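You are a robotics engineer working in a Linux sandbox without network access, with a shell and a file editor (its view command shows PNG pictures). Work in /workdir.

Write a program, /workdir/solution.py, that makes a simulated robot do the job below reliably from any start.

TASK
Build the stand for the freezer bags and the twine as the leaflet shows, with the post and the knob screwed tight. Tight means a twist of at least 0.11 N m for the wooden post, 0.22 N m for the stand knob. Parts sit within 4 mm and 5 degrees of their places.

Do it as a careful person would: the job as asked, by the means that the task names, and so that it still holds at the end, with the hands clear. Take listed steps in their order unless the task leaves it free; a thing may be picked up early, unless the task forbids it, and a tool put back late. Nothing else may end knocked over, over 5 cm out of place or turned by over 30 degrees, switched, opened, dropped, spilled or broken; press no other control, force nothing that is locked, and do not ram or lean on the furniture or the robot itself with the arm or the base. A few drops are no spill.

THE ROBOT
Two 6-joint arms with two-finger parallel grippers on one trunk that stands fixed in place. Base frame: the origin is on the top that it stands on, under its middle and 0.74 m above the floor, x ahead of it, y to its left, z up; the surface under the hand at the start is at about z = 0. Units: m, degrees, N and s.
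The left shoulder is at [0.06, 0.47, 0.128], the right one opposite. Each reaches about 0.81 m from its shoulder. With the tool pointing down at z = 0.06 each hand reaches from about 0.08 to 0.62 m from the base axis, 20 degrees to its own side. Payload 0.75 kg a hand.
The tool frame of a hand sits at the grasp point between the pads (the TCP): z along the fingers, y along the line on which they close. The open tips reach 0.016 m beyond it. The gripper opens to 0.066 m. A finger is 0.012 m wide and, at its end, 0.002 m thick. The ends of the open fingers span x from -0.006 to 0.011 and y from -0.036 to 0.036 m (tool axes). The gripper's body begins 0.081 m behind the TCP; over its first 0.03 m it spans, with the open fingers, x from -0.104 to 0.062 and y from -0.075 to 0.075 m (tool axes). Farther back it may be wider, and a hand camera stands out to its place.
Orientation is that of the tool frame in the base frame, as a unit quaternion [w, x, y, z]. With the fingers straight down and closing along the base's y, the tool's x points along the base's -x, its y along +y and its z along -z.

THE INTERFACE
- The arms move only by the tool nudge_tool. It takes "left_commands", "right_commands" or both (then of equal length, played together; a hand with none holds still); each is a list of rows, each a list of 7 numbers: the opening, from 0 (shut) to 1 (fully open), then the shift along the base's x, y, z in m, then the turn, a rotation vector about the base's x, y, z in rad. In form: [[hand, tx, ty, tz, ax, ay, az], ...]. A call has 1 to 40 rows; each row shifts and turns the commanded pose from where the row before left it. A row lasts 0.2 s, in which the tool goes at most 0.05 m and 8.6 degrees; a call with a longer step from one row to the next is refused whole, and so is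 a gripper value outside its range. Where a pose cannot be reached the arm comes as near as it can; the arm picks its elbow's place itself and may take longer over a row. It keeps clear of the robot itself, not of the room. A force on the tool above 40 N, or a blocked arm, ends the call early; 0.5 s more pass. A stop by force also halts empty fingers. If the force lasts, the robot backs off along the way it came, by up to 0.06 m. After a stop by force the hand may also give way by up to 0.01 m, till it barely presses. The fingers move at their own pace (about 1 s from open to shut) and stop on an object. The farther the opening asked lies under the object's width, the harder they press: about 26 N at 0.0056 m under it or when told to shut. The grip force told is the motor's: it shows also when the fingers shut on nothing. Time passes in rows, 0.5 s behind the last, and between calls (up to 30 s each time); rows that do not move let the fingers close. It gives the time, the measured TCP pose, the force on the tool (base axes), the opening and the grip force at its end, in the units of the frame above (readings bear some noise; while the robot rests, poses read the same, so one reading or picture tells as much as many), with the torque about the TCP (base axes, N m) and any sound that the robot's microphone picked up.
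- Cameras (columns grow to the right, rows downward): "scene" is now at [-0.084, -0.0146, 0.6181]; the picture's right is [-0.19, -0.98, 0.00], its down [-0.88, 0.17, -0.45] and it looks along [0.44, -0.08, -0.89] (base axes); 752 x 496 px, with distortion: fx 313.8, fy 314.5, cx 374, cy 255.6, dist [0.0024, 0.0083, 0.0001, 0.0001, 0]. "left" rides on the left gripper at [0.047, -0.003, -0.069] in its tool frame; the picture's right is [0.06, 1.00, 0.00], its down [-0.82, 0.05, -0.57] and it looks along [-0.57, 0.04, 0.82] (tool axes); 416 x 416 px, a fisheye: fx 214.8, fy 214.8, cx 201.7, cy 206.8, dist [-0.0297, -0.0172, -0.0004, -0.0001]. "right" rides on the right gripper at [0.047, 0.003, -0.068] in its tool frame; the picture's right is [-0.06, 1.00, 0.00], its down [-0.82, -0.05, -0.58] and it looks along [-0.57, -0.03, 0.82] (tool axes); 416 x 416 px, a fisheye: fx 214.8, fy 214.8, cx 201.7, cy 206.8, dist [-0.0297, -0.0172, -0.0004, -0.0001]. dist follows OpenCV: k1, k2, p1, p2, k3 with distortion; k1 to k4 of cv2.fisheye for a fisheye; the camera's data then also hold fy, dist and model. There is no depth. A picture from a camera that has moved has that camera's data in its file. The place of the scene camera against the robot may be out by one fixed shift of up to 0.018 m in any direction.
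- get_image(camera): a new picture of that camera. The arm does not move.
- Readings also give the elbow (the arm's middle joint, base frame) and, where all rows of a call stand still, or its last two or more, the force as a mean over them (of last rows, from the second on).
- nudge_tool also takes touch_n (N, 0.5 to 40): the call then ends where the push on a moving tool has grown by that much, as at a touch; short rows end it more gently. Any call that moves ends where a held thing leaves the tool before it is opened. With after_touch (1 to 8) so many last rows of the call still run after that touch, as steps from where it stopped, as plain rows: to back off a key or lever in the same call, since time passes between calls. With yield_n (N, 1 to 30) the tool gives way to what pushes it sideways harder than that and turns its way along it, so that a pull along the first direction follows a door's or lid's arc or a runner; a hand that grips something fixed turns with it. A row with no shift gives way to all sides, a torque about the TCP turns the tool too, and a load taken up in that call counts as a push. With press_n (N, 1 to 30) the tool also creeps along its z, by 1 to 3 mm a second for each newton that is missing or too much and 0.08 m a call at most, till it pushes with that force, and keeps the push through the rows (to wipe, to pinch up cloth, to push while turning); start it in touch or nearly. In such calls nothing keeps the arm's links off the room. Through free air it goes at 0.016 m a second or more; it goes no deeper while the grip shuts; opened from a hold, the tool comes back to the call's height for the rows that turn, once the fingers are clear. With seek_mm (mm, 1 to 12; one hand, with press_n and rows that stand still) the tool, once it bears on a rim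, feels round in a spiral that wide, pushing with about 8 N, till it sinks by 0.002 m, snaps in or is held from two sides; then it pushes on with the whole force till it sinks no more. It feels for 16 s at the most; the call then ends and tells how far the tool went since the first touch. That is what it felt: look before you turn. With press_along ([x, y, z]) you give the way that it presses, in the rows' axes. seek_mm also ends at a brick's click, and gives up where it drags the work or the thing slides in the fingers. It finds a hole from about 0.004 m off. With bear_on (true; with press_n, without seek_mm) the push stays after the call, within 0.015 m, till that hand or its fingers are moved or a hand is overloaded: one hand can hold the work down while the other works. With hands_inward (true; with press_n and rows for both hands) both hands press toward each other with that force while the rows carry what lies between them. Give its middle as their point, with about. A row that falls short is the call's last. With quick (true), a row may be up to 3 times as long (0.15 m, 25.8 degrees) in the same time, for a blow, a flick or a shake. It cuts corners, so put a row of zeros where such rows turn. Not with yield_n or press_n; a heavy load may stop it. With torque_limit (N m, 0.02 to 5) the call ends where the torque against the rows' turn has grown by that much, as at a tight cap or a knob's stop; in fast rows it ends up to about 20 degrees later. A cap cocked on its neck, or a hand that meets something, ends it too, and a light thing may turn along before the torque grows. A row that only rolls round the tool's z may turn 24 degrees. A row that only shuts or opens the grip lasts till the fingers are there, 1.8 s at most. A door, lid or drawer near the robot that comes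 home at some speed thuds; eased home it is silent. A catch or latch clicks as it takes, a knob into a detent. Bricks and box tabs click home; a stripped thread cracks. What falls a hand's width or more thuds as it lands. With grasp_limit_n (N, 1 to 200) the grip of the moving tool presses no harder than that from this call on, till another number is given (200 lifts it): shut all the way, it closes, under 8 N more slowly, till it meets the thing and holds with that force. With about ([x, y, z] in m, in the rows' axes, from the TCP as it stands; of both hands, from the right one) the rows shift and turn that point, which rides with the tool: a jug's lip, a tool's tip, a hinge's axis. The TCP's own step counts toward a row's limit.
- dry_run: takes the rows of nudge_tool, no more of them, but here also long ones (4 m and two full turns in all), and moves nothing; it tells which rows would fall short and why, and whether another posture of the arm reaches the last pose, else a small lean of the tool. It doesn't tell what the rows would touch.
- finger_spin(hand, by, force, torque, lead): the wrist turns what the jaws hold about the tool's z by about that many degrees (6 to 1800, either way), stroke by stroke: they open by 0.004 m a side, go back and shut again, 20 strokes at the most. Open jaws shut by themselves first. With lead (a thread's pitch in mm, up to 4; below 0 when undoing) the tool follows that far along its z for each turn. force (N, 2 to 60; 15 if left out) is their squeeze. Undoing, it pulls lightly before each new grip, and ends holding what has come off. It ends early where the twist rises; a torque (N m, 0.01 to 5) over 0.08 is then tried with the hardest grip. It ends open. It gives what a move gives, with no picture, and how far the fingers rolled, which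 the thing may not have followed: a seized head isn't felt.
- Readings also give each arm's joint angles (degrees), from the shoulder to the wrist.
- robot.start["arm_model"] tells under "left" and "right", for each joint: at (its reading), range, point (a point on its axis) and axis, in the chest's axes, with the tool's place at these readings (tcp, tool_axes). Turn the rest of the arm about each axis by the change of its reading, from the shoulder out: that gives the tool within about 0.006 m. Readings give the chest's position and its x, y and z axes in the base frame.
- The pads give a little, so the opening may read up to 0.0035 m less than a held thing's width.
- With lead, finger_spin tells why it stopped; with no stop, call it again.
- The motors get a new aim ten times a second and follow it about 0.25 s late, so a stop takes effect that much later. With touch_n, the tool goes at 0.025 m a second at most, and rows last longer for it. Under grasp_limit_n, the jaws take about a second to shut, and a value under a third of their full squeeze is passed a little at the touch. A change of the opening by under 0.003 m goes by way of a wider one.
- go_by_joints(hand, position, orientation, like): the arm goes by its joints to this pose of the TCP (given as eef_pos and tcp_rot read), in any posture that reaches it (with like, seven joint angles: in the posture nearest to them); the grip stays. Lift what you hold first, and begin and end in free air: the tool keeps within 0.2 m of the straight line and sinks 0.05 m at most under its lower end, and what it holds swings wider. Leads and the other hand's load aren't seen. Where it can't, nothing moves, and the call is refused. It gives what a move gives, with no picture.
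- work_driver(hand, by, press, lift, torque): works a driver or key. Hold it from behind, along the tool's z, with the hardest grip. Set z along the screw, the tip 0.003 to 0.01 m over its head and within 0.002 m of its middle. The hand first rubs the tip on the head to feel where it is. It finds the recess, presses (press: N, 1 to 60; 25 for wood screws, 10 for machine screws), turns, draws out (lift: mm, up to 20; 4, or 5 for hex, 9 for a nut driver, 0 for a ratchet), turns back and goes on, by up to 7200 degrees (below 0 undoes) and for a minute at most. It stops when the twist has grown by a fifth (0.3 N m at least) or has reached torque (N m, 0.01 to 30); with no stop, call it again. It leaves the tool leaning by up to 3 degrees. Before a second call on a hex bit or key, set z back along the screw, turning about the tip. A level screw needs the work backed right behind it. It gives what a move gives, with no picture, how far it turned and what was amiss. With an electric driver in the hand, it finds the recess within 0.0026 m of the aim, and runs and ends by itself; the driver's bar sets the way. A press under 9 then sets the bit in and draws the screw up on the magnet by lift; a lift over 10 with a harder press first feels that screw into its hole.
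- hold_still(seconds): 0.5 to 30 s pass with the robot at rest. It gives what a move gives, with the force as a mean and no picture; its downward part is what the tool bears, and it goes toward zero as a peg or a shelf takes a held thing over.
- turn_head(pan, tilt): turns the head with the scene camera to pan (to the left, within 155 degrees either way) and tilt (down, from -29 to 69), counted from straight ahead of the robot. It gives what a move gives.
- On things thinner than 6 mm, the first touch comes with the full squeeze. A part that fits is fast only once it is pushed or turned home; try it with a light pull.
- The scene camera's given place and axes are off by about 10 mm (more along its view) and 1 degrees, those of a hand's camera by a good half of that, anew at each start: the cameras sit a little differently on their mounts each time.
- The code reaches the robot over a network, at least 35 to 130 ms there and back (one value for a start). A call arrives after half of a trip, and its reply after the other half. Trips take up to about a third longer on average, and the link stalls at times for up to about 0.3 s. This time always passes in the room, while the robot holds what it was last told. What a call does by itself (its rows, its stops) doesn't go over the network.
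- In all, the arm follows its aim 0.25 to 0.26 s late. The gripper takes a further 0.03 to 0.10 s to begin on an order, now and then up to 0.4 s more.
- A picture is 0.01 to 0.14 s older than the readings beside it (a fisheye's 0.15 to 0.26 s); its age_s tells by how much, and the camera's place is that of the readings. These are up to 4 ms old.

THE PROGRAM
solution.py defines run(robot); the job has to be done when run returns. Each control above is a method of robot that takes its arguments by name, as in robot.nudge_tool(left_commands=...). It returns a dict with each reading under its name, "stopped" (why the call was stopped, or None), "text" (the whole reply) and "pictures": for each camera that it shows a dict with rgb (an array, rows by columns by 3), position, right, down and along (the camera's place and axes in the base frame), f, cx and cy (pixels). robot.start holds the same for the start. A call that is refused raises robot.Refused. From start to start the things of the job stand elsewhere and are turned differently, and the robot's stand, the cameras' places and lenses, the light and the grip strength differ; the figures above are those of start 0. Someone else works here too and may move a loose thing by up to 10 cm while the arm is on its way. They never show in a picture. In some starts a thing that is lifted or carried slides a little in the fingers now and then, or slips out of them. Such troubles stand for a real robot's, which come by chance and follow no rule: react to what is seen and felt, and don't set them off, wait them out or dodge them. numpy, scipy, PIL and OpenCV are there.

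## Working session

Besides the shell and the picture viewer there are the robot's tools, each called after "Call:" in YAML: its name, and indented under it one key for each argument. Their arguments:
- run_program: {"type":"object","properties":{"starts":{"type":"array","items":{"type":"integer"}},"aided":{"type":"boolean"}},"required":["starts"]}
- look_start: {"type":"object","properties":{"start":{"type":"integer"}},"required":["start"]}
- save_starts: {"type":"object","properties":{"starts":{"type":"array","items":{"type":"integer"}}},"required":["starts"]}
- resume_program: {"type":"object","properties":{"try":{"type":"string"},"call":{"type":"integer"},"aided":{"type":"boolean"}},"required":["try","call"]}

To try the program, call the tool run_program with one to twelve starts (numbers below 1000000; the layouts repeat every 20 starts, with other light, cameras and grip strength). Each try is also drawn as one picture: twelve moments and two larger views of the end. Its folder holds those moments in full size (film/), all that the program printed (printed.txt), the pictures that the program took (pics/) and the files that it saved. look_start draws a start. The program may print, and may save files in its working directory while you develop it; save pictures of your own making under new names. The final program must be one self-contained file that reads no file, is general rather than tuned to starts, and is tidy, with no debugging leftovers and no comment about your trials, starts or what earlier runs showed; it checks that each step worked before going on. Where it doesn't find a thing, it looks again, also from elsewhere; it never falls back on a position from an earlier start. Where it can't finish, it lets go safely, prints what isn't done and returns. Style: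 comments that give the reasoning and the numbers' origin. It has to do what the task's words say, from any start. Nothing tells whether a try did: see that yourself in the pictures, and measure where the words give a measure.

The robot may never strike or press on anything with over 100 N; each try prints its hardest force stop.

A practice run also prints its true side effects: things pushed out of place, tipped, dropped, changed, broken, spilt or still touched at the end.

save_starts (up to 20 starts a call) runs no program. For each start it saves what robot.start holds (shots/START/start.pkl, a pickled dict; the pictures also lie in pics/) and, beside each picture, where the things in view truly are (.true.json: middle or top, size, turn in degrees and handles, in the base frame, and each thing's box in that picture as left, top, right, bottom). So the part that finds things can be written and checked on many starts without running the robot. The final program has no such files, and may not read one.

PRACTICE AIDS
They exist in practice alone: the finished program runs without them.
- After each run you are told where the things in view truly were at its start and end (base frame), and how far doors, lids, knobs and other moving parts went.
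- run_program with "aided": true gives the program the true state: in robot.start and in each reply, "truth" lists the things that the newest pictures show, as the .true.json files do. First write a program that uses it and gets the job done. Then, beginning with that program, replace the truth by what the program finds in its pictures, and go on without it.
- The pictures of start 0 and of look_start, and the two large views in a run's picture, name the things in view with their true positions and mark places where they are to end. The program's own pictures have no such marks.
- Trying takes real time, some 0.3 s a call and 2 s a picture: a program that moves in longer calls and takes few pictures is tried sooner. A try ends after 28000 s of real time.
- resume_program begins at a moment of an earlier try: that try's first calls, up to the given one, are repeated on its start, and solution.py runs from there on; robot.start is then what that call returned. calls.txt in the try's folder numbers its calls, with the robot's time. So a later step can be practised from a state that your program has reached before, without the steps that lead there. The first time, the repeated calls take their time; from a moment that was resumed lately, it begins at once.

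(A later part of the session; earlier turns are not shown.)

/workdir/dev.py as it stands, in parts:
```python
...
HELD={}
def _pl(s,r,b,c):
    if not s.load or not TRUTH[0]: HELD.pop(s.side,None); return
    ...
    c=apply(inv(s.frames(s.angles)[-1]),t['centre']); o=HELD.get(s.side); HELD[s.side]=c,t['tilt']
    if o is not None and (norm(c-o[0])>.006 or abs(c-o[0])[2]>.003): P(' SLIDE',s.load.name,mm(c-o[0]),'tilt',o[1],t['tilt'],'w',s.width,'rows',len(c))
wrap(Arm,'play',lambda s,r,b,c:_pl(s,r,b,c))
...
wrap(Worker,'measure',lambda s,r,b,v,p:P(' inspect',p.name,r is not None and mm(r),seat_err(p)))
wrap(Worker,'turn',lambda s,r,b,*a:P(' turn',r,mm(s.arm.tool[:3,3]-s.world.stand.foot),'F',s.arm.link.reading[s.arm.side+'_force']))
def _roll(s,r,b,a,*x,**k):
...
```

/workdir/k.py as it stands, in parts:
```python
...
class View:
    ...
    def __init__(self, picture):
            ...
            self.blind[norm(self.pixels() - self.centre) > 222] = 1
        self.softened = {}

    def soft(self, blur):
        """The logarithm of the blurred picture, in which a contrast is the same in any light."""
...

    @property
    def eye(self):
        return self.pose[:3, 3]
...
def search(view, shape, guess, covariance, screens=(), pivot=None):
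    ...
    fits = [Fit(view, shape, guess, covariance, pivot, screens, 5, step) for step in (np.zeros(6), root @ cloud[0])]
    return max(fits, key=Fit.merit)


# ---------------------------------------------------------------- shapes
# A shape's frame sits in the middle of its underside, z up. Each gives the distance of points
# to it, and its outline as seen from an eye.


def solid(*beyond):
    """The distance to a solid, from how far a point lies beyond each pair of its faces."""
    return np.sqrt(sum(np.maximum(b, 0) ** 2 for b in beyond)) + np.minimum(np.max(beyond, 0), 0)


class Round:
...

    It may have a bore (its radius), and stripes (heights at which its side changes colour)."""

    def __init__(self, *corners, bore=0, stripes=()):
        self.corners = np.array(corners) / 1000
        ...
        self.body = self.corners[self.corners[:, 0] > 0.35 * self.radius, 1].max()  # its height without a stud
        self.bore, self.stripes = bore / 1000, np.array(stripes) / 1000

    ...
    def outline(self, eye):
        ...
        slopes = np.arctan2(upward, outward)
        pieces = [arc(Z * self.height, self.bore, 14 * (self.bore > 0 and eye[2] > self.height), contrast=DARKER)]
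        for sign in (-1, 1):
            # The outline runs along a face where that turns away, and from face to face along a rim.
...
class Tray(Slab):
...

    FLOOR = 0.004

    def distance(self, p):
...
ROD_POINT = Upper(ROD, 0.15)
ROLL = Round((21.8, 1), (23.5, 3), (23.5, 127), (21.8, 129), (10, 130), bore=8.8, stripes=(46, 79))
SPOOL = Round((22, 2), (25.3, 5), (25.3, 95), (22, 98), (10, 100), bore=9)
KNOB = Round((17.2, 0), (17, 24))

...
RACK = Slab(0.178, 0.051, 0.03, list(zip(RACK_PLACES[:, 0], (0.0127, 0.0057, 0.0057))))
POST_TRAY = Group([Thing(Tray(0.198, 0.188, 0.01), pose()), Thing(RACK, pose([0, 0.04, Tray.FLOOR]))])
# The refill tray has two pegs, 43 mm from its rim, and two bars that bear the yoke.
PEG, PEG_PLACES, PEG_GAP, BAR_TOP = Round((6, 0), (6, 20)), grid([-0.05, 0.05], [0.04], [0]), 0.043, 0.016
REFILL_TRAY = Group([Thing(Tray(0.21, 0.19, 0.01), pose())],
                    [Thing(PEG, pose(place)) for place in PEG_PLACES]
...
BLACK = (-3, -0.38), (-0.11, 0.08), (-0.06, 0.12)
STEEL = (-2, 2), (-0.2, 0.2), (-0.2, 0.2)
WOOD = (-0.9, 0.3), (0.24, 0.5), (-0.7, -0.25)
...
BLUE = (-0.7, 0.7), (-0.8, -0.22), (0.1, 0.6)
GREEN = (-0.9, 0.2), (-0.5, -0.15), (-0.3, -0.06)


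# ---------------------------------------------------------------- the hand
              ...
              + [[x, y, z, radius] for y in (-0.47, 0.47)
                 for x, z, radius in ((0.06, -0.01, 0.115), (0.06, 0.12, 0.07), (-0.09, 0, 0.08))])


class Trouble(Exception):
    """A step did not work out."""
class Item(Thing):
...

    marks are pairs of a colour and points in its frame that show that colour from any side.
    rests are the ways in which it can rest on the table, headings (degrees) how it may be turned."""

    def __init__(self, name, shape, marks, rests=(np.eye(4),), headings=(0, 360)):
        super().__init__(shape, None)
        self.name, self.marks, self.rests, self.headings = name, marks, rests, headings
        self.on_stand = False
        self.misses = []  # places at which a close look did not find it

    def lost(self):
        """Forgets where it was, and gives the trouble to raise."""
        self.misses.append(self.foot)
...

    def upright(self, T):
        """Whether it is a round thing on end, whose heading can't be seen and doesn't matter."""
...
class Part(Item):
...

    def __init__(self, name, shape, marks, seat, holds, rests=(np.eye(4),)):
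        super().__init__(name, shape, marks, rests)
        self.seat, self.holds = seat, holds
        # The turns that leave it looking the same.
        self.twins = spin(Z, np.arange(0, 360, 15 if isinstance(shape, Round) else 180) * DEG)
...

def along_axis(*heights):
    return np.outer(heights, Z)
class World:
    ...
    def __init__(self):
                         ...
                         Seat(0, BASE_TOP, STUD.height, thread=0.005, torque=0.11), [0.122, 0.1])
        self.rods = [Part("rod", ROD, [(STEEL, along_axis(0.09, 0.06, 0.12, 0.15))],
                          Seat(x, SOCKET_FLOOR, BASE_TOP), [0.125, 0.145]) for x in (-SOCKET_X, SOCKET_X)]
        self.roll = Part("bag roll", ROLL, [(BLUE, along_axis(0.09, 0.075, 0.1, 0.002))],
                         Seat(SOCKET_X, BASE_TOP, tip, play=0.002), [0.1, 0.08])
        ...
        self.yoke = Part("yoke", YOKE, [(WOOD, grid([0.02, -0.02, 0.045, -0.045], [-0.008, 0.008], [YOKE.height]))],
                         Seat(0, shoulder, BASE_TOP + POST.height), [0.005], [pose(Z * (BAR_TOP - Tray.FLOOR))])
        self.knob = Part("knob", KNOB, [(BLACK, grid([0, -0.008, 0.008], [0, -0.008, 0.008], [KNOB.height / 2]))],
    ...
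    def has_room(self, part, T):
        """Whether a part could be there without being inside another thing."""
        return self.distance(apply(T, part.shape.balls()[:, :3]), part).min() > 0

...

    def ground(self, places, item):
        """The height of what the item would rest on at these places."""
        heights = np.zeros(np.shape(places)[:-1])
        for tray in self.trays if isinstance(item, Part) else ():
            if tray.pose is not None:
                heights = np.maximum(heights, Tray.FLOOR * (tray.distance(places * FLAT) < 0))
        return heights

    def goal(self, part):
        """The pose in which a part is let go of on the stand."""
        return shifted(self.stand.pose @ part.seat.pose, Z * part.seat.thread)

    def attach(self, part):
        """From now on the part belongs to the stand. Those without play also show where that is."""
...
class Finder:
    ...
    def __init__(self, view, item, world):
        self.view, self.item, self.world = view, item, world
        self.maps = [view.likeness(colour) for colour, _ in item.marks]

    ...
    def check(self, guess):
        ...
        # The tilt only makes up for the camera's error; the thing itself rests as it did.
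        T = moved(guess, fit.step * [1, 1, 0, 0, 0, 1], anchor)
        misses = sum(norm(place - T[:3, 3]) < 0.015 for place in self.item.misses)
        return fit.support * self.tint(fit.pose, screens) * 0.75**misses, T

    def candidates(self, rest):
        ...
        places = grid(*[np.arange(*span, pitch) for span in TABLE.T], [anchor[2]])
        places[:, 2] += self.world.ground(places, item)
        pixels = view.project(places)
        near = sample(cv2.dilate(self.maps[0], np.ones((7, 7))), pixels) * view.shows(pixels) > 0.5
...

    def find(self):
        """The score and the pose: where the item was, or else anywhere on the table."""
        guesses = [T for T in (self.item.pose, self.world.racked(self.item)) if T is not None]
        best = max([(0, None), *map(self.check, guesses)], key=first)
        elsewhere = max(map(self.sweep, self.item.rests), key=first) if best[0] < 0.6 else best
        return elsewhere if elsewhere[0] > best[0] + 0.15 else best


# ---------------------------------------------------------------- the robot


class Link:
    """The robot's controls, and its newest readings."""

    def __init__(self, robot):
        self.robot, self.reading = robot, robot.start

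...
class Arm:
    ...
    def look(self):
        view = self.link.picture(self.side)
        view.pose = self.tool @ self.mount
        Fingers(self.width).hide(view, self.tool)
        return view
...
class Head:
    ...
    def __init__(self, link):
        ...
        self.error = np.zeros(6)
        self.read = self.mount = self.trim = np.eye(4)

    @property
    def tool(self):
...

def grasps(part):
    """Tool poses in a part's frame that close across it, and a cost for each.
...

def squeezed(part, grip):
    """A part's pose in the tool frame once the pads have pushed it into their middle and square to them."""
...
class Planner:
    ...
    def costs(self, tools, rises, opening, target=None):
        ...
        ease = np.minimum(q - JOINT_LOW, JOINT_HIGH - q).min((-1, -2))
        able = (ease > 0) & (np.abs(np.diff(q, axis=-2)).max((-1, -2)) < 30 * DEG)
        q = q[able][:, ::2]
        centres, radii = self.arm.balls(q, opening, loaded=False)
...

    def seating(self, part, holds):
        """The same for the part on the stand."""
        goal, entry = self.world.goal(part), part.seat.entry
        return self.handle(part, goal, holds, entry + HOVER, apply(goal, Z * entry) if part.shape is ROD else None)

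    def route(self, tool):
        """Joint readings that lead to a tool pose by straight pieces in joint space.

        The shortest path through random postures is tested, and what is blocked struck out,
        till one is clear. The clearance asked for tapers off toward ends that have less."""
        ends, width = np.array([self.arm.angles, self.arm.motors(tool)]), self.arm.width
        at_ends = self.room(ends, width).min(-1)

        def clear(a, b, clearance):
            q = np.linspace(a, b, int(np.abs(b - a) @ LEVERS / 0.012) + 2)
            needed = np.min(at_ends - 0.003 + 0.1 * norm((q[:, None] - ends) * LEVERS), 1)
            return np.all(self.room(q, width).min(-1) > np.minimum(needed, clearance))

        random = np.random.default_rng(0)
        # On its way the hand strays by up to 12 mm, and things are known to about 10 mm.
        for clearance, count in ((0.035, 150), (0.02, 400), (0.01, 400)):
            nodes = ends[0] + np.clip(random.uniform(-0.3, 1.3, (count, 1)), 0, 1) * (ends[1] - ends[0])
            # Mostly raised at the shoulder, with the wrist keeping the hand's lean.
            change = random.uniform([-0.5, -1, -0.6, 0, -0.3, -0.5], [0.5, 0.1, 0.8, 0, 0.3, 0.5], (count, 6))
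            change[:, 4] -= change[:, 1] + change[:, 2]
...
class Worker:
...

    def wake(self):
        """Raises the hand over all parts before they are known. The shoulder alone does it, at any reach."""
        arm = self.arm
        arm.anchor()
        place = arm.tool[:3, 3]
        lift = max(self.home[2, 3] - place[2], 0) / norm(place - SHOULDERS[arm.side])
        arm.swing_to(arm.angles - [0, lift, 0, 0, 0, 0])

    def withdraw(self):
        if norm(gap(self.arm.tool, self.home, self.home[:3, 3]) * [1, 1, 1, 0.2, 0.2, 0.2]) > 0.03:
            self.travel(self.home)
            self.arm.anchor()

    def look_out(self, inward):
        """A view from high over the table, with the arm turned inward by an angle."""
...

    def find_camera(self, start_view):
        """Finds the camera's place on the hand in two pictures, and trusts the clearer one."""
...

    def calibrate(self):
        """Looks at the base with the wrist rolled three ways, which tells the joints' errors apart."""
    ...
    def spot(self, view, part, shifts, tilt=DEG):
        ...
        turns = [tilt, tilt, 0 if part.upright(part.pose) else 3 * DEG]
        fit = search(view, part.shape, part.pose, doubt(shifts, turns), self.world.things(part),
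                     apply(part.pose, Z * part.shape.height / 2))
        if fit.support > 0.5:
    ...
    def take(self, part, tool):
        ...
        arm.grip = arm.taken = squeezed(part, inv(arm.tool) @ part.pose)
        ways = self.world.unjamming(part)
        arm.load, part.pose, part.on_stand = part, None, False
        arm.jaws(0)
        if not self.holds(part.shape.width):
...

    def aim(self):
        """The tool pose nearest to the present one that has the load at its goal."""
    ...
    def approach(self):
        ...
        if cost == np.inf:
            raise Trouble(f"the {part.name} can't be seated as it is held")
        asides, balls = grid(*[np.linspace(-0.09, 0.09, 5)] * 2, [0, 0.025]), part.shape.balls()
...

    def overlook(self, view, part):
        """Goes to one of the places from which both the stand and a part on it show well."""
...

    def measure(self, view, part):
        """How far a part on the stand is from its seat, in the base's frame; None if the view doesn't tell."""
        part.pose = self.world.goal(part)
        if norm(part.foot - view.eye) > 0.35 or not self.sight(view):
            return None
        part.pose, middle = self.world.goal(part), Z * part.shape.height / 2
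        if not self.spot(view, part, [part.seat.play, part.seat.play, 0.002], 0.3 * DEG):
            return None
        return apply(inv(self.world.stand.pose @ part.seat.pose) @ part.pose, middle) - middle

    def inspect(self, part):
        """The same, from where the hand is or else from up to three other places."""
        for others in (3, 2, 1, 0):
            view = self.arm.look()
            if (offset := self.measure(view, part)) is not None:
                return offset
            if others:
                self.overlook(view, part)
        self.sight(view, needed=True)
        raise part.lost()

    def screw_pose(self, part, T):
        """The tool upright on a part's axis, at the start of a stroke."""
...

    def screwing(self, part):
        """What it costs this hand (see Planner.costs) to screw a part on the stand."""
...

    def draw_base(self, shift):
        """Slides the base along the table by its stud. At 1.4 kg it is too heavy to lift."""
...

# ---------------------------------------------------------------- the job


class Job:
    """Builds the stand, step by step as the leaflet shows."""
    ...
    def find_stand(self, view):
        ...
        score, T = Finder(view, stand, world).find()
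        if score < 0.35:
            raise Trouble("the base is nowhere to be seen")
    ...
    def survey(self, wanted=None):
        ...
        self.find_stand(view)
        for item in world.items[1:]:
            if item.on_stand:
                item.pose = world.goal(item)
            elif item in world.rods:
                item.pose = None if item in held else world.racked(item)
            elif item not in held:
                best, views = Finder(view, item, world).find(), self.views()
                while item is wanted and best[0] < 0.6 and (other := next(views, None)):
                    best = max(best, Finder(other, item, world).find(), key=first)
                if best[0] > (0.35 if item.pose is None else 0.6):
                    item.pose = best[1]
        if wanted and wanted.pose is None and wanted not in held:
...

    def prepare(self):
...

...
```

View /workdir/v/a.png

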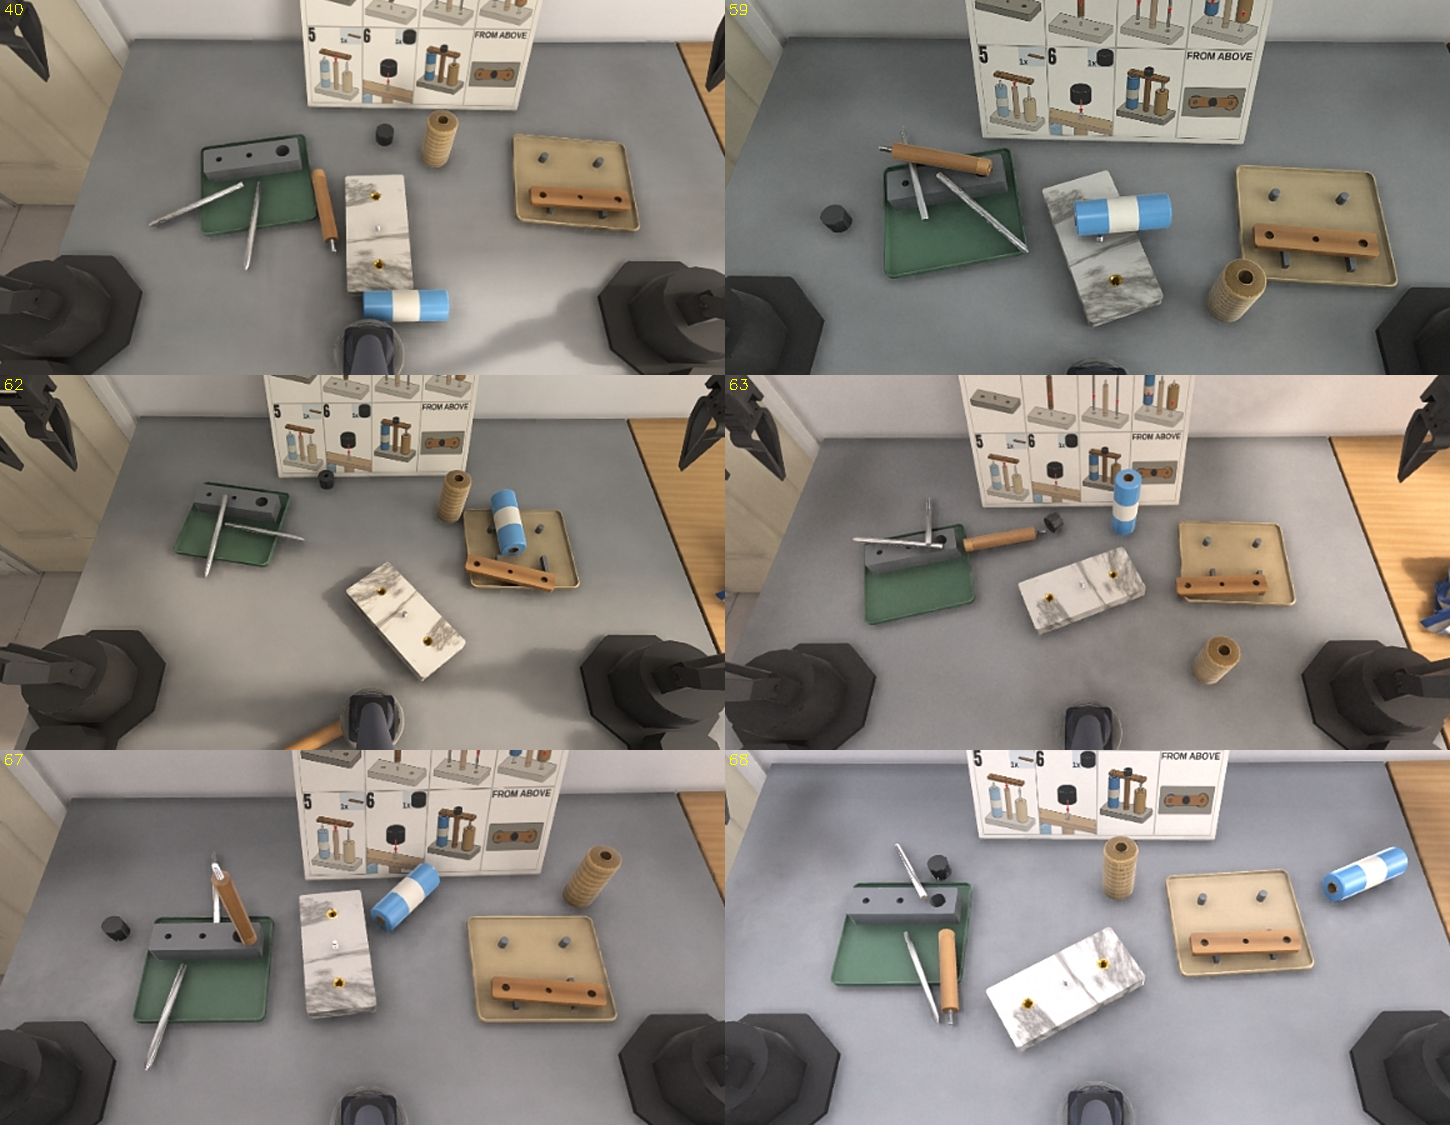

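```bash
cd /workdir && cat > e1.py <<'EOF'
from ed import *
# ---- shapes
sub(30,'''    It may have a bore (its radius), and stripes (heights at which its side changes colour)."""

    def __init__(self, *corners, bore=0, stripes=()):''','''    It may have bores (their radii at the foot and the top), and stripes (heights at which its side
    changes colour)."""

    def __init__(self, *corners, bores=(0, 0), stripes=()):''')
sub(30,"self.bore, self.stripes = bore / 1000, np.array(stripes) / 1000","self.bores, self.stripes = np.array(bores) / 1000, np.array(stripes) / 1000")
sub(30,'''        pieces = [arc(Z * self.height, self.bore, 14 * (self.bore > 0 and eye[2] > self.height), contrast=DARKER)]
''','''        pieces = [arc(Z * height, bore, 14 * (bore > 0 and shows), contrast=DARKER)
                  for bore, height, shows in zip(self.bores, (0, self.height), (eye[2] < 0, eye[2] > self.height))]
''')
sub(30,"bore=8.8,","bores=(8.8, 8.8),")
sub(30,"bore=9)","bores=(9, 9))")
sub(30,"KNOB = Round((17.2, 0), (17, 24))","KNOB = Round((17.2, 0), (17, 24), bores=(4.5, 0))")
sub(30,"STEEL = (-2, 2), (-0.2, 0.2), (-0.2, 0.2)","STEEL = (0.25, 2), (-0.1, 0.1), (-0.1, 0.1)  # lying, a rod mirrors the ceiling")
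# ---- camera
sub(20,'''    return max(fits, key=Fit.merit)
''','''    return max(fits, key=Fit.merit)


def triangulate(views, shape, guess, covariance, screens):
    """A search through several views in turn, each narrowing the next one's doubt. Gives their fits."""
    fits = []
    for view in views:
        fit = search(view, shape, guess, covariance, screens, apply(guess, Z * shape.height / 2))
        # From one view to the next, the camera's place is good to about 1 mm.
        guess, covariance = fit.pose, inv(fit.prior + fit.information / 4) + doubt(0.001, 0.3 * DEG)
        fits.append(fit)
    return fits
''')
# ---- world
between(40,'''    marks are pairs of a colour''','''    def lost(self):''','''    marks are pairs of a colour and points in its frame that show that colour from any side.
    headings (degrees) say how it may be turned."""

    def __init__(self, name, shape, marks, headings=(0, 360)):
        super().__init__(shape, None)
        self.name, self.marks, self.headings = name, marks, headings
        self.rests = [pose()]  # the ways in which it can rest on the table
        self.on_stand = False
        self.misses = []  # places that it has left, or at which a close look did not find it

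''')
between(40,'''    def __init__(self, name, shape, marks, seat, holds''','''def along_axis''','''    def __init__(self, name, shape, marks, seat, holds):
        super().__init__(name, shape, marks)
        self.seat, self.holds, self.middle = seat, holds, Z * shape.height / 2
        # The turns that leave it looking the same.
        self.twins = spin(Z, np.arange(0, 360, 15 if isinstance(shape, Round) else 180) * DEG)
        if isinstance(shape, Round):
            self.rests.append(pose(Z * shape.radius, rot(Y * 90 * DEG)) @ pose(-self.middle))
        # 7 mm on either side is twice what the hand strays on its way down.
        self.opening = min(shape.width + 0.014, FULL_OPENING)

    def either_end(self, T):
        """A pose and, for a round part, the same end for end."""
        flipped = T @ pose(2 * self.middle, rot(Y * np.pi))
        return [T, flipped] if isinstance(self.shape, Round) else [T]


''')
sub(40,"[0.005], [pose(Z * (BAR_TOP - Tray.FLOOR))])","[0.005])")
sub(40,"along_axis(0.09, 0.075, 0.1, 0.002)","along_axis(0.09, 0.085, 0.095, 0.1, 0.006)")
between(40,'''    def ground(self, places, item):''','''    def goal(self, part):''','''    def ground(self, places, item):
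        """The height of what the item would rest on at these places."""
        heights = np.zeros(np.shape(places)[:-1])
        levels = [(self.refill_tray, Tray.FLOOR, BAR_TOP if item is self.yoke else Tray.FLOOR),
                  (self.post_tray, Tray.FLOOR, Tray.FLOOR), (self.post_tray, RACK.height, Tray.FLOOR + RACK.height),
                  (self.stand, BASE_TOP, BASE_TOP)]
        for thing, probe, height in levels if isinstance(item, Part) else ():
            if thing.pose is not None:
                heights[thing.distance(places * FLAT + Z * (probe - 0.002)) < 0] = height
        return heights

''')
sub(40,'''    def attach(self, part):''','''    def over_seat(self, item):
        """Whether a part is on its stud, socket or rod, however well."""
        return isinstance(item, Part) and norm((item.foot - self.goal(item)[:3, 3]) * [1, 1, 0.2]) < 0.01

    def attach(self, part):''')
sub(40,'''        T = moved(guess, fit.step * [1, 1, 0, 0, 0, 1], anchor)
        misses = sum(norm(place - T[:3, 3]) < 0.015 for place in self.item.misses)
        return fit.support * self.tint(fit.pose, screens) * 0.75**misses, T
''','''        T = moved(guess, fit.step * [1, 1, 0, 0, 0, 1], anchor)
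        return fit.support * self.tint(fit.pose, screens) * self.item.credit(T), T
''')
sub(40,'''    def upright(self, T):''','''    def credit(self, T):
        """A factor that counts against a place for each miss there."""
        return 0.75 ** sum(norm(place - T[:3, 3]) < 0.015 for place in self.misses)

    def upright(self, T):''')
between(40,'''    def find(self):''',None,'''    def find(self):
        """The score and the pose: where the item was or belongs, or else anywhere on the table."""
        item, world = self.item, self.world
        found = [(0, None)] if item.pose is None else [self.check(item.pose)]
        if (racked := world.racked(item)) is not None:
            # From afar an upright rod hardly shows, so the rack is trusted till the hand has looked.
            found.append((SURE * item.credit(racked), racked))
        if item.misses:
            found.append(self.check(world.goal(item)))
        for rest in item.rests:
            best = max(found, key=first)[0]
            if best < SURE + 0.15 * bool(item.misses) and (other := self.sweep(rest))[0] > best + 0.1:
                found.append(other)
        return max(found, key=first)

''')
sub(40,'''class Trouble(Exception):''','''# Scores of Finder: things in plain view get 0.6 and more, chance likenesses up to about 0.5.
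SURE, POSSIBLE = 0.6, 0.3


class Trouble(Exception):''')
sub(40,'''(-0.09, 0, 0.08))])


# Scores''','''(-0.09, 0, 0.08))])
# Scores''')
# ---- planner
between(60,'''def grasps(part):''','''def squeezed''','''def grasps(part, T):
    """Tool poses in a part's frame that close across it as it rests at T, and a cost for each.

    Drawn back, the fingertips stay off what the part rests on. A fallen part is held near its
    middle, lest it swing in the fingers, and from whatever side is free."""
    if T[2, 2] < 0.9:
        holds, backs, leans = [part.middle[2], 1.3 * part.middle[2]], [0, 0.005, 0.01], np.arange(-12, 12) * 15 * DEG
    elif part.tall:
        holds, backs, leans = part.holds, [0], [0, 0.3, 0.55, 0.8, 1.05]
    else:
        holds, backs, leans = part.holds, [0.009, 0.012], [0, 0.3, 0.55, 0.8, 1.05, -0.3, -0.55, -0.8]
    choices = grid(range(len(holds)), range(len(backs)), leans)
    poses = [pose(Z * holds[int(hold)], aimed(0, lean, 0)) @ pose(-Z * backs[int(back)])
             for hold, back, lean in choices]
    return np.array(poses), choices[:, 0] + 3 * choices[:, 1]


''')
sub(40,'''        # The turns that leave''','''        self.tall = shape.height > shape.width
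        # The turns that leave''')
sub(60,'''        able = (ease > 0) & (np.abs(np.diff(q, axis=-2)).max((-1, -2)) < 30 * DEG)
''','''        able = (ease > 0) & (np.abs(np.diff(q, axis=-2)).max((-1, -2)) < 30 * DEG) & (tools[..., 2, 2] < 0.1)
''')
between(60,'''    def seating(self, part, holds):''','''    def route''','''    def seating(self, part, holds):
        """The same for the part on the stand.

        Fingers straight along a part guide it best; leaned, the hand reaches further and higher.
        Leaned backward, or too far for a rod, its camera would not see the foot."""
        goal, entry, rod = self.world.goal(part), part.seat.entry, part.shape is ROD
        cost, tools = self.handle(part, goal, holds, entry + HOVER, apply(goal, Z * entry) if rod else None)
        leans = np.arctan2(-holds[:, 2, 0], -holds[:, 2, 2])
        blind = (leans < (-0.2 if part.tall else -1.4)) | (leans > (1.25 if rod else 1.7))
        return np.where(blind, np.inf, cost + 5 * leans**2), tools

    def parking(self, part, holds):
        """The same for the part on a free patch of the table: on its foot if that can be, but a rod on its side."""
        places = grid(np.arange(0.05, 0.46, 0.02), np.arange(-0.5, 0.51, 0.02), [0.01])
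        off_reach = np.abs(norm((places - SHOULDERS[self.arm.side]) * FLAT) - 0.33)
        place = places[np.argmax(np.minimum(self.world.crowding(places, part), 0.12) - 0.5 * off_reach)] * FLAT
        standing, lying = part.rests[0], spin(Z, np.arange(0, 360, 60) * DEG)[:, None] @ np.reshape(part.rests[1:], (-1, 4, 4))
        rests = shifted(np.array([standing, *lying.reshape(-1, 4, 4)]), place)
        costs, tools = map(np.array, zip(*[self.handle(part, T, holds, 0.04) for T in rests]))
        costs[0] += 30 if part.shape is ROD else -30
        best = costs.argmin(0), np.arange(len(holds))
        return costs[best], tools[best]

''')
# ---- skills
sub(70,'''        ways = self.world.unjamming(part)
        arm.load, part.pose, part.on_stand = part, None, False
''','''        ways, arm.load = self.world.unjamming(part), part
        part.forget()
''')
between(40,'''    def lost(self):''','''    def credit''','''    def forget(self):
        self.misses.append(self.foot)
        self.pose, self.on_stand = None, False

    def lost(self):
        """Forgets where it was, and gives the trouble to raise."""
        self.forget()
        return Trouble(f"the {self.name} is not where it was")

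''')
sub(70,'''    def aim(self):''','''    def set_down(self):
        """Puts the load on the table, going down till that bears it."""
        arm, part = self.arm, self.arm.load
        (cost,), (tool,) = self.planner.parking(part, inv(arm.grip)[None])
        if cost == np.inf:
            raise Trouble(f"there is no place to set the {part.name} down")
        self.travel(shifted(tool, Z * 0.04))
        arm.glide(shifted(tool, -Z * 0.004), arm.grip[:3, 3])
        self.let_go()

    def aim(self):''')
sub(70,'''            raise Trouble(f"the {part.name} can't be seated as it is held")''','''            self.set_down()
            raise Trouble(f"the {part.name} has to be gripped another way")''')
between(70,'''    def overlook(self, view, part):''','''    def measure(self''','''    def lookout(self, view, part, asides=np.zeros((1, 3))):
        """Tool poses, the asides apart, from which a part shows well, and the stand if it is on that."""
        arm, middle = self.arm, apply(part.pose, part.middle)
        draws = self.random.uniform([-0.7, -0.2, -2, 0, 0.09], [0.7, 0.8, 2, 0.05, 0.19], (100, 5))
        tools = np.array([shifted(pose(middle, aimed(arm.bearing(middle) + turn, lean, roll)) @ pose([-x, 0, -z]), asides)
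                          for turn, lean, roll, x, z in draws])
        costs = self.planner.costs(tools, 0.01, arm.width).mean(1) + 20 * draws[:, 4]
        costs[self.planner.room(arm.motors(tools), arm.width).min((1, 2)) < 0.025] = np.inf
        for k in np.flatnonzero(costs < np.inf):
            for thing in [part, self.world.stand][:1 + part.on_stand]:
                costs[k] += 600 / (min(self.showing(view, tool, thing) for tool in tools[k]) + 1)
        if costs.min() == np.inf:
            raise Trouble(f"the {arm.side} hand can't get a look at the {part.name}")
        return tools[costs.argmin()]

    def examine(self, part):
        """Finds from three places how a part rests that may have fallen: it can lean on things, either end up."""
        arm, views = self.arm, []
        arm.jaws(FULL_OPENING)
        for tool in self.lookout(arm.look(), part, arc(0 * Z, 0.03, 3)[:, 0]):
            self.travel(tool)
            views.append(arm.look())
        guesses = [part.pose]
        if part.shape is KNOB:
            # From afar it looks the same on any side.
            turns = [0 * X, *arc(0 * Z, 90 * DEG, 4, half=90 * DEG)[:, 0]]
            guesses = [pose(apply(part.pose, part.middle), rot(turn)) @ pose(-part.middle) for turn in turns]
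        fits = max((triangulate(views + views, part.shape, T, doubt(0.012, 10 * DEG), self.world.things(part))[3:]
                    for guess in guesses for T in part.either_end(guess)),
                   key=lambda fits: sum(2 * fit.count - fit.visible for fit in fits))
        if np.mean([fit.support for fit in fits]) < 0.55:
            raise part.lost()
        part.pose = fits[-1].pose
        part.on_stand = self.world.over_seat(part)

''')
between(70,'''    def inspect(self, part):''','''    def screw_pose''','''    def inspect(self, part):
        """The same, from where the hand is or else from up to three other places; infinite if it isn't there."""
        for others in (3, 2, 1, 0):
            view = self.arm.look()
            if (offset := self.measure(view, part)) is not None:
                return offset
            if others:
                self.travel(self.lookout(view, part)[0])
        self.sight(view, needed=True)
        return np.full(3, np.inf)

''')
sub(70,'''        part.pose, middle = self.world.goal(part), Z * part.shape.height / 2
''','''        part.pose = self.world.goal(part)
''')
sub(70,"@ part.pose, middle) - middle","@ part.pose, part.middle) - part.middle")
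sub(70,'''self.world.things(part),
                     apply(part.pose, Z * part.shape.height / 2))''','''self.world.things(part),
                     apply(part.pose, part.middle))''')
between(70,'''    def screwing(self, part):''','''    def draw_base''','')
# ---- job
between(80,'''        for item in world.items[1:]:''','''    def draw_near''','''        for item in world.items[1:]:
            if item.on_stand:
                item.pose = world.goal(item)
            elif item not in held:
                best, views = Finder(view, item, world).find(), self.views()
                while item is wanted and best[0] < SURE and (other := next(views, None)):
                    best = max(best, Finder(other, item, world).find(), key=first)
                if best[0] >= (POSSIBLE if item.pose is None else SURE):
                    item.pose = best[1]
                    item.on_stand = world.over_seat(item)
        if wanted and wanted.pose is None and wanted not in held:
            raise Trouble(f"the {wanted.name} is nowhere to be seen")

    def prepare(self):
        """Finds the base, and on it the errors of all cameras. What was seen with those errors is forgotten."""
        try:
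            self.survey()
            for worker in self.workers:
                worker.calibrate()
                worker.withdraw()
        finally:
            for item in self.world.things(self.world.stand):
                item.pose = None

''')
sub(80,"if score < 0.35:","if score < POSSIBLE:")
between(80,'''    def plan(self, part):''','''    def fit(self, part):''','''    def plan(self, part, onward=Planner.seating):
        """The grasp that suits both a part's place and where it goes next: cost, worker, part's pose, tool pose."""
        poses, choices = [part.pose], []
        if part.shape in (ROLL, SPOOL):
            # They are the same end for end.
            poses = [T for T in part.either_end(part.pose) if T[2, 2] > -0.5]
        for T in poses:
            holds, own = grasps(part, T)
            for worker in self.workers:
                cost, tools = worker.planner.handle(part, T, holds, rise_out(part))
                if (able := cost < np.inf).any():
                    cost[able] += own[able] + onward(worker.planner, part, holds[able])[0]
                choices.append((cost.min(), worker, T, tools[cost.argmin()]))
        return min(choices, key=first)

    def fetch(self, part):
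        """Takes a part in a grasp that can seat it, or else in one that can turn it over. Gives the worker."""
        if part.misses or part.pose[2, 2] < 0.9:
            self.alone(self.nearest(part)).examine(part)
        if part is self.world.roll and not part.on_stand:
            self.choose_sides()
        for onward in (Planner.seating, Planner.parking):
            cost, worker, part.pose, tool = self.plan(part, onward)
            if cost < np.inf:
                self.alone(worker).take(part, tool)
                return worker
        part.forget()
        raise Trouble(f"no hand can get hold of the {part.name}")

    def nearest(self, item):
        return min(self.workers, key=lambda worker: norm(item.foot - SHOULDERS[worker.arm.side]))

    def alone(self, worker):
        """Gets the other arm out of a worker's way."""
        for other in self.workers:
            if other is not worker:
                other.withdraw()
        return worker

''')
sub(80,"self.nearest().draw_base","self.nearest(stand).draw_base")
sub(80,"sits(self.nearest())","sits(self.nearest(part))")
sub(80,'''        worker = self.nearest()
        for other in self.workers:
            if other is not worker:
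                other.withdraw()
''','''        worker = self.alone(self.nearest(part))
''')
EOF
python3 e1.py && ./build.sh dev && cat > t31.py <<'EOF'
# finder on the drop dataset
from t24 import *
import time
def f(s):
    l=load(f'037_start{s}')[-11]; J=Job(Fake(l)); W=J.world; v=J.head.look(0,J.arms); out=[]
    t=[t for t in l['truth'] if 'marble' in t['name']][0]; T=pose(np.array(t['centre'])*FLAT,rot(Z*t['yaw']*DEG))
    g=search(v,W.stand.shape,T,doubt(.013,DEG),pivot=v.eye); v.pose=inv(g.pose@inv(T))@v.pose; W.stand.pose=T
    for p in W.parts: p.misses=[np.zeros(3)]
    for it in [*W.trays,W.items[4],W.roll,W.spool,W.yoke,W.knob,W.post,*W.rods]:
        if W.racked(it) is not None: it.misses=[W.racked(it)[:3,3]]
        t0=time.process_time(); sc,it.pose=Finder(v,it,W).find(); t0=time.process_time()-t0
        if isinstance(it,Part): out.append(f"{it.name[-4:]} {sc:.2f} e{min(norm(apply(it.pose,it.middle)-t['centre']) for t in l['truth'] if t['name']==N[it.name])*1e3:.0f} {'L' if it.pose[2,2]<.5 else ''} {t0:.0f}s")
    print(s,'|'.join(out))
    return big(draw(v,[(i.shape,i.pose) for i in W.parts],1,'')[50:350,80:660],1,str(s))
if __name__=='__main__': mont(mp.Pool().map(f,(40,59,62,63,67,68)),2)
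EOF
OMP_NUM_THREADS=1 python3 t31.py 2>&1 | tail -12
```

```text
59 roll 0.75 e1 L 1s|pool 0.80 e1  0s|yoke 0.99 e4  0s|knob 1.00 e4  0s|post 0.83 e7 L 1s|rod 0.45 e67  5s|rod 0.45 e58  5s
63 roll 0.89 e4  0s|pool 0.87 e1  0s|yoke 1.00 e2  1s|knob 0.91 e4 L 1s|post 0.90 e4 L 1s|rod 0.86 e27 L 4s|rod 0.57 e498  5s
68 roll 0.81 e6 L 1s|pool 0.90 e4  0s|yoke 0.92 e5  1s|knob 0.98 e4  0s|post 0.79 e10 L 2s|rod 0.73 e417 L 3s|rod 0.57 e216  4s
40 roll 0.56 e58  1s|pool 0.90 e1  0s|yoke 1.00 e3  0s|knob 1.00 e1  0s|post 0.86 e1 L 1s|rod 0.45 e147  5s|rod 0.45 e116  5s
62 roll 0.89 e5 L 1s|pool 0.97 e3  0s|yoke 1.00 e3  0s|knob 1.00 e2  0s|post 0.45 e498  1s|rod 0.76 e356 L 4s|rod 0.64 e421  5s
67 roll 0.32 e76  2s|pool 0.91 e9  0s|yoke 1.00 e7  1s|knob 1.00 e8  0s|post 0.84 e6  0s|rod 0.76 e15 L 6s|rod 0.59 e211  6s
```

View /workdir/v/a.png

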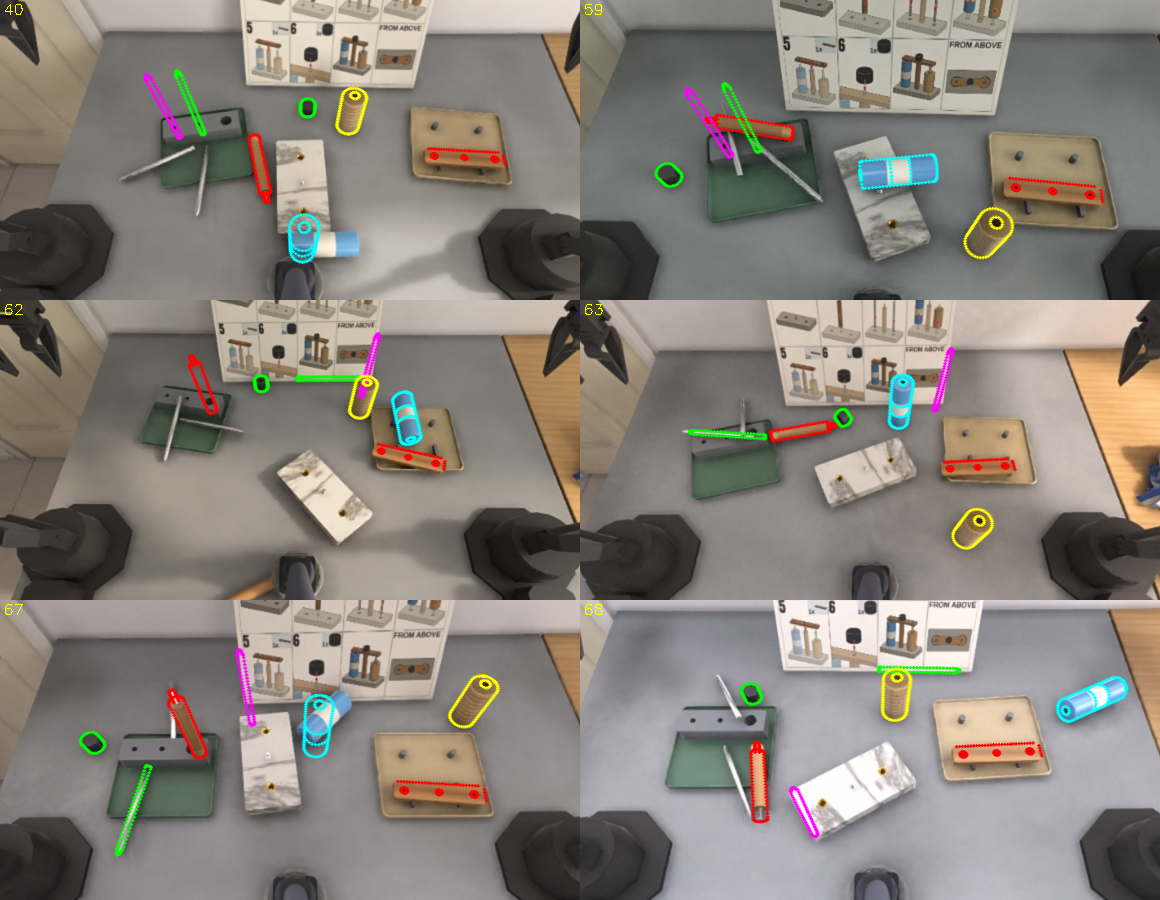

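```bash
cd /workdir && cat > e1.py <<'EOF'
from ed import *
sub(40,'''        places[:, 2] += self.world.ground(places, item)
''','''        # What lies on its side may well lie across a tray's rim.
        places[:, 2] += np.maximum(self.world.ground(places, item), Tray.RIM * (rest[2, 2] < 0.5))
''')
sub(30,"    FLOOR = 0.004\n","    FLOOR, RIM = 0.004, 0.01\n")
sub(30,"Tray(0.198, 0.188, 0.01)","Tray(0.198, 0.188, Tray.RIM)")
sub(30,"Tray(0.21, 0.19, 0.01)","Tray(0.21, 0.19, Tray.RIM)")
sub(40,'''        """Whether a part could be there without being inside another thing."""
        return self.distance(apply(T, part.shape.balls()[:, :3]), part).min() > 0''','''        """Whether a part could be there with no more than a corner inside another thing."""
        return np.mean(self.distance(apply(T, part.shape.balls()[:, :3]), part) < 0) < 0.2''')
EOF
python3 e1.py && ./build.sh dev && OMP_NUM_THREADS=1 python3 t31.py 2>&1 | tail -12
```

```text
59 roll 0.75 e1 L 1s|pool 0.80 e1  0s|yoke 0.99 e4  1s|knob 1.00 e4  0s|post 0.83 e7 L 1s|rod 0.78 e338 L 4s|rod 0.45 e58  5s
63 roll 0.89 e4  0s|pool 0.87 e1  0s|yoke 1.00 e2  0s|knob 0.82 e17 L 1s|post 0.90 e10 L 1s|rod 0.86 e27 L 4s|rod 0.85 e319 L 5s
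68 roll 0.83 e19 L 1s|pool 0.90 e4  0s|yoke 0.92 e5  1s|knob 0.98 e4  0s|post 0.77 e5 L 1s|rod 0.83 e6 L 2s|rod 0.57 e216  3s
40 roll 0.73 e13 L 1s|pool 0.90 e1  0s|yoke 1.00 e3  0s|knob 1.00 e1  0s|post 0.92 e12 L 1s|rod 0.60 e293  5s|rod 0.45 e116  5s
62 roll 0.91 e5 L 1s|pool 0.97 e3  0s|yoke 1.00 e3  0s|knob 1.00 e2  0s|post 0.45 e498  1s|rod 0.97 e12 L 4s|rod 0.64 e421  4s
67 roll 0.90 e14 L 1s|pool 0.91 e9  0s|yoke 1.00 e7  1s|knob 1.00 e8  0s|post 0.84 e6  0s|rod 0.77 e14 L 4s|rod 0.59 e211  5s
```

```bash
cd /workdir && cat > e1.py <<'EOF'
from ed import *
sub(20,'''        self.softened = {}
''','''        self.softened = {}
        self.earlier = self  # the first view that was taken from the same place
''')
sub(20,'''    @property
    def eye(self):''','''    def streaks(self):
        """The same for a lying rod, which mirrors the ceiling: a thin, light streak, and rather a new one."""
        now, then = self.soft(1).min(2), self.earlier.soft(1).min(2)
        thin = np.clip(cv2.morphologyEx(now, cv2.MORPH_TOPHAT, np.ones((11, 11))) / 0.12, 0, 1)
        return thin * np.clip(0.55 + 3 * (now - then), 0.55, 1)

    @property
    def eye(self):''')
sub(30,"STEEL = (0.25, 2), (-0.1, 0.1), (-0.1, 0.1)  # lying, a rod mirrors the ceiling\n","")
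sub(30,"GREEN = (-0.9, 0.2), (-0.5, -0.15), (-0.3, -0.06)\n","GREEN = (-0.9, 0.2), (-0.5, -0.15), (-0.3, -0.06)\nSTEEL = None  # has no colour of its own\n")
sub(40,"self.maps = [view.likeness(colour) for colour, _ in item.marks]","self.maps = [view.likeness(colour) if colour else view.streaks() for colour, _ in item.marks]")
sub(50,'''        self.read = self.mount = self.trim = np.eye(4)
''','''        self.read = self.mount = self.trim = np.eye(4)
        self.first_views = {}
''')
sub(50,'''        view.pose = self.tool
        view.cover(TRUNK''','''        view.pose, view.earlier = self.tool, self.first_views.setdefault(pan, view)
        view.cover(TRUNK''')
sub('t31.py',"out=[]\n","out=[]; v.earlier=View([l for l in load(f'037_start{s}') if l['cam']=='scene'][0]['pic'])\n")
EOF
python3 e1.py && ./build.sh dev && OMP_NUM_THREADS=1 python3 t31.py 2>&1 | tail -12 | cut -d'|' -f1,6,7
```

```text
40 roll 0.73 e13 L 1s|rod 0.86 e4 L 1s|rod 0.87 e33 L 1s
62 roll 0.91 e5 L 1s|rod 1.00 e12 L 1s|rod 0.95 e7 L 1s
67 roll 0.90 e14 L 1s|rod 0.89 e24 L 1s|rod 0.45 e147  2s
59 roll 0.75 e1 L 1s|rod 0.82 e54 L 1s|rod 0.45 e58  2s
63 roll 0.89 e4  0s|rod 0.94 e9 L 1s|rod 0.45 e65  2s
68 roll 0.83 e19 L 1s|rod 0.92 e5 L 2s|rod 0.64 e120  2s
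```

```bash
cd /workdir && cat > e1.py <<'EOF'
from ed import *
sub(40,"along_axis(0.09, 0.06, 0.12, 0.15)","along_axis(0.09, 0.01, 0.03, 0.06, 0.12, 0.14, 0.16)")
between(70,'''        fits = max((triangulate''','''        if np.mean([fit.support''','''        # The scene camera places it to about 12 mm, but less well along its length.
        shifts, screens = 0.012 + 0.12 * part.middle, self.world.things(part)
        fits = max((triangulate(2 * views, part.shape, T, doubt(shifts, 10 * DEG, T[:3, :3]), screens)[3:]
                    for guess in guesses for T in part.either_end(guess)),
                   key=lambda fits: sum(2 * fit.count - fit.visible for fit in fits))
''')
between(80,'''    def attempt(self''',None,'''    def attempt(self, step, *arguments):
        """Does a step, and starts it over after a trouble. Every second time, a held part is set down first."""
        for count in range(1, ATTEMPTS + 1):
            try:
                self.recover(empty_handed=count % 2 == 1)
                return step(*arguments)
            except Trouble as trouble:
                if count == ATTEMPTS:
                    raise
                print("Trying again, since", trouble)

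    def recover(self, empty_handed):
        """Brings both hands up into free air, shut on nothing but a part that they carry."""
        for worker in self.workers:
            arm = worker.arm
            if arm.load and not worker.holds(arm.load.shape.width):
                arm.load = None
            if not arm.load and arm.opening == 0:
                arm.jaws(min(arm.width + 0.014, FULL_OPENING))
            worker.leave()
            if arm.load and empty_handed:
                worker.set_down()

    def build(self):
        for worker in self.workers:
            self.attempt(worker.wake)
        self.attempt(self.prepare)
        self.attempt(self.draw_near)
        for part in self.world.parts:
            self.attempt(self.add, part)

    def stand_back(self):
        for worker in self.workers:
            worker.withdraw()


def run(robot):
    job = Job(robot)
    for stage in (job.build, lambda: job.attempt(job.stand_back)):
        try:
            stage()
        except Trouble as trouble:
            print("Given up, since", trouble)
    missing = [part.name for part in job.world.parts if part in job.world.items]
    print("Not fitted: " + ", ".join(missing) if missing else "The stand is built.")
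''')
sub(80,'''# ---------------------------------------------------------------- the job
''','''# ---------------------------------------------------------------- the job

ATTEMPTS = 8  # at each step; a knob that has fallen on its head alone takes three
''')
between(70,'''    def wake(self):''','''    def withdraw''','''    def wake(self):
        """Takes the hand home, over all parts since none is known yet, and finds its camera's place on it."""
        arm = self.arm
        arm.anchor()
        # The shoulder alone raises it, which works at any reach.
        lift = max((self.home - arm.tool)[2, 3], 0) / norm(arm.tool[:3, 3] - SHOULDERS[arm.side])
        arm.swing_to(arm.angles - [0, lift, 0, 0, 0, 0])
        self.withdraw()
        arm.jaws(FULL_OPENING)
        # Of two pictures, the one that shows the fingers more clearly counts.
        views = View(arm.link.robot.start["pictures"][arm.side]), arm.link.picture(arm.side)
        arm.mount = max((find_mount(view, arm.side, arm.width) for view in views), key=first)[1]

''')
between(70,'''    def find_camera(self''','''    def calibrate''','')
sub('dev.py',"wrap(Worker,'turn'","wrap(Worker,'examine',lambda s,r,b,p:P(' examine',p.name,'axis',p.pose[:3,2].round(2),round(np.arccos(p.pose[2,2])/DEG),terr(p,p.pose),'was',terr(p,b)),lambda s,p:p.pose)\nwrap(Job,'plan',lambda s,r,b,p,o=None:o and P(' plan',o.__name__,round(r[0],1),r[1].arm.side,'grasp',mm((inv(r[2])@r[3])[:3,3]),'lean',round(np.arctan2(-(inv(r[2])@r[3])[2,0],-(inv(r[2])@r[3])[2,2])/DEG)))\nwrap(Worker,'turn'")
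sub('dev.py',"def _pl(s,r,b,c):","def _pl(s,r,b,rows):")
sub('dev.py',"'rows',len(c))","'rows',len(rows))")
EOF
python3 e1.py && cat > exp.py <<'EOF'
DROP=['post','rod','bag roll','twine spool','yoke','knob']
_ap=Worker.approach
def _drop(s):
    a=s.arm
    if a.load.name in DROP:
        DROP.remove(a.load.name); rnd=np.random.default_rng(int(a.link.reading['t']*10))
        to=unit((s.world.stand.foot-a.tool[:3,3])*FLAT)*rnd.uniform(0,.03)
        s.travel(moved(a.tool,np.r_[to+Z*rnd.uniform(.01,.05),rnd.normal(size=3)*(.3 if a.load.name in('knob','twine spool') else .12)],a.tool[:3,3]))
        a.load=None; a.jaws(FULL_OPENING); raise Trouble('TEST drop')
    return _ap(s)
Worker.approach=_drop
EOF
./build.sh dev exp.py; cp exp.py exp_drop.py
```

```text
(no output)
```

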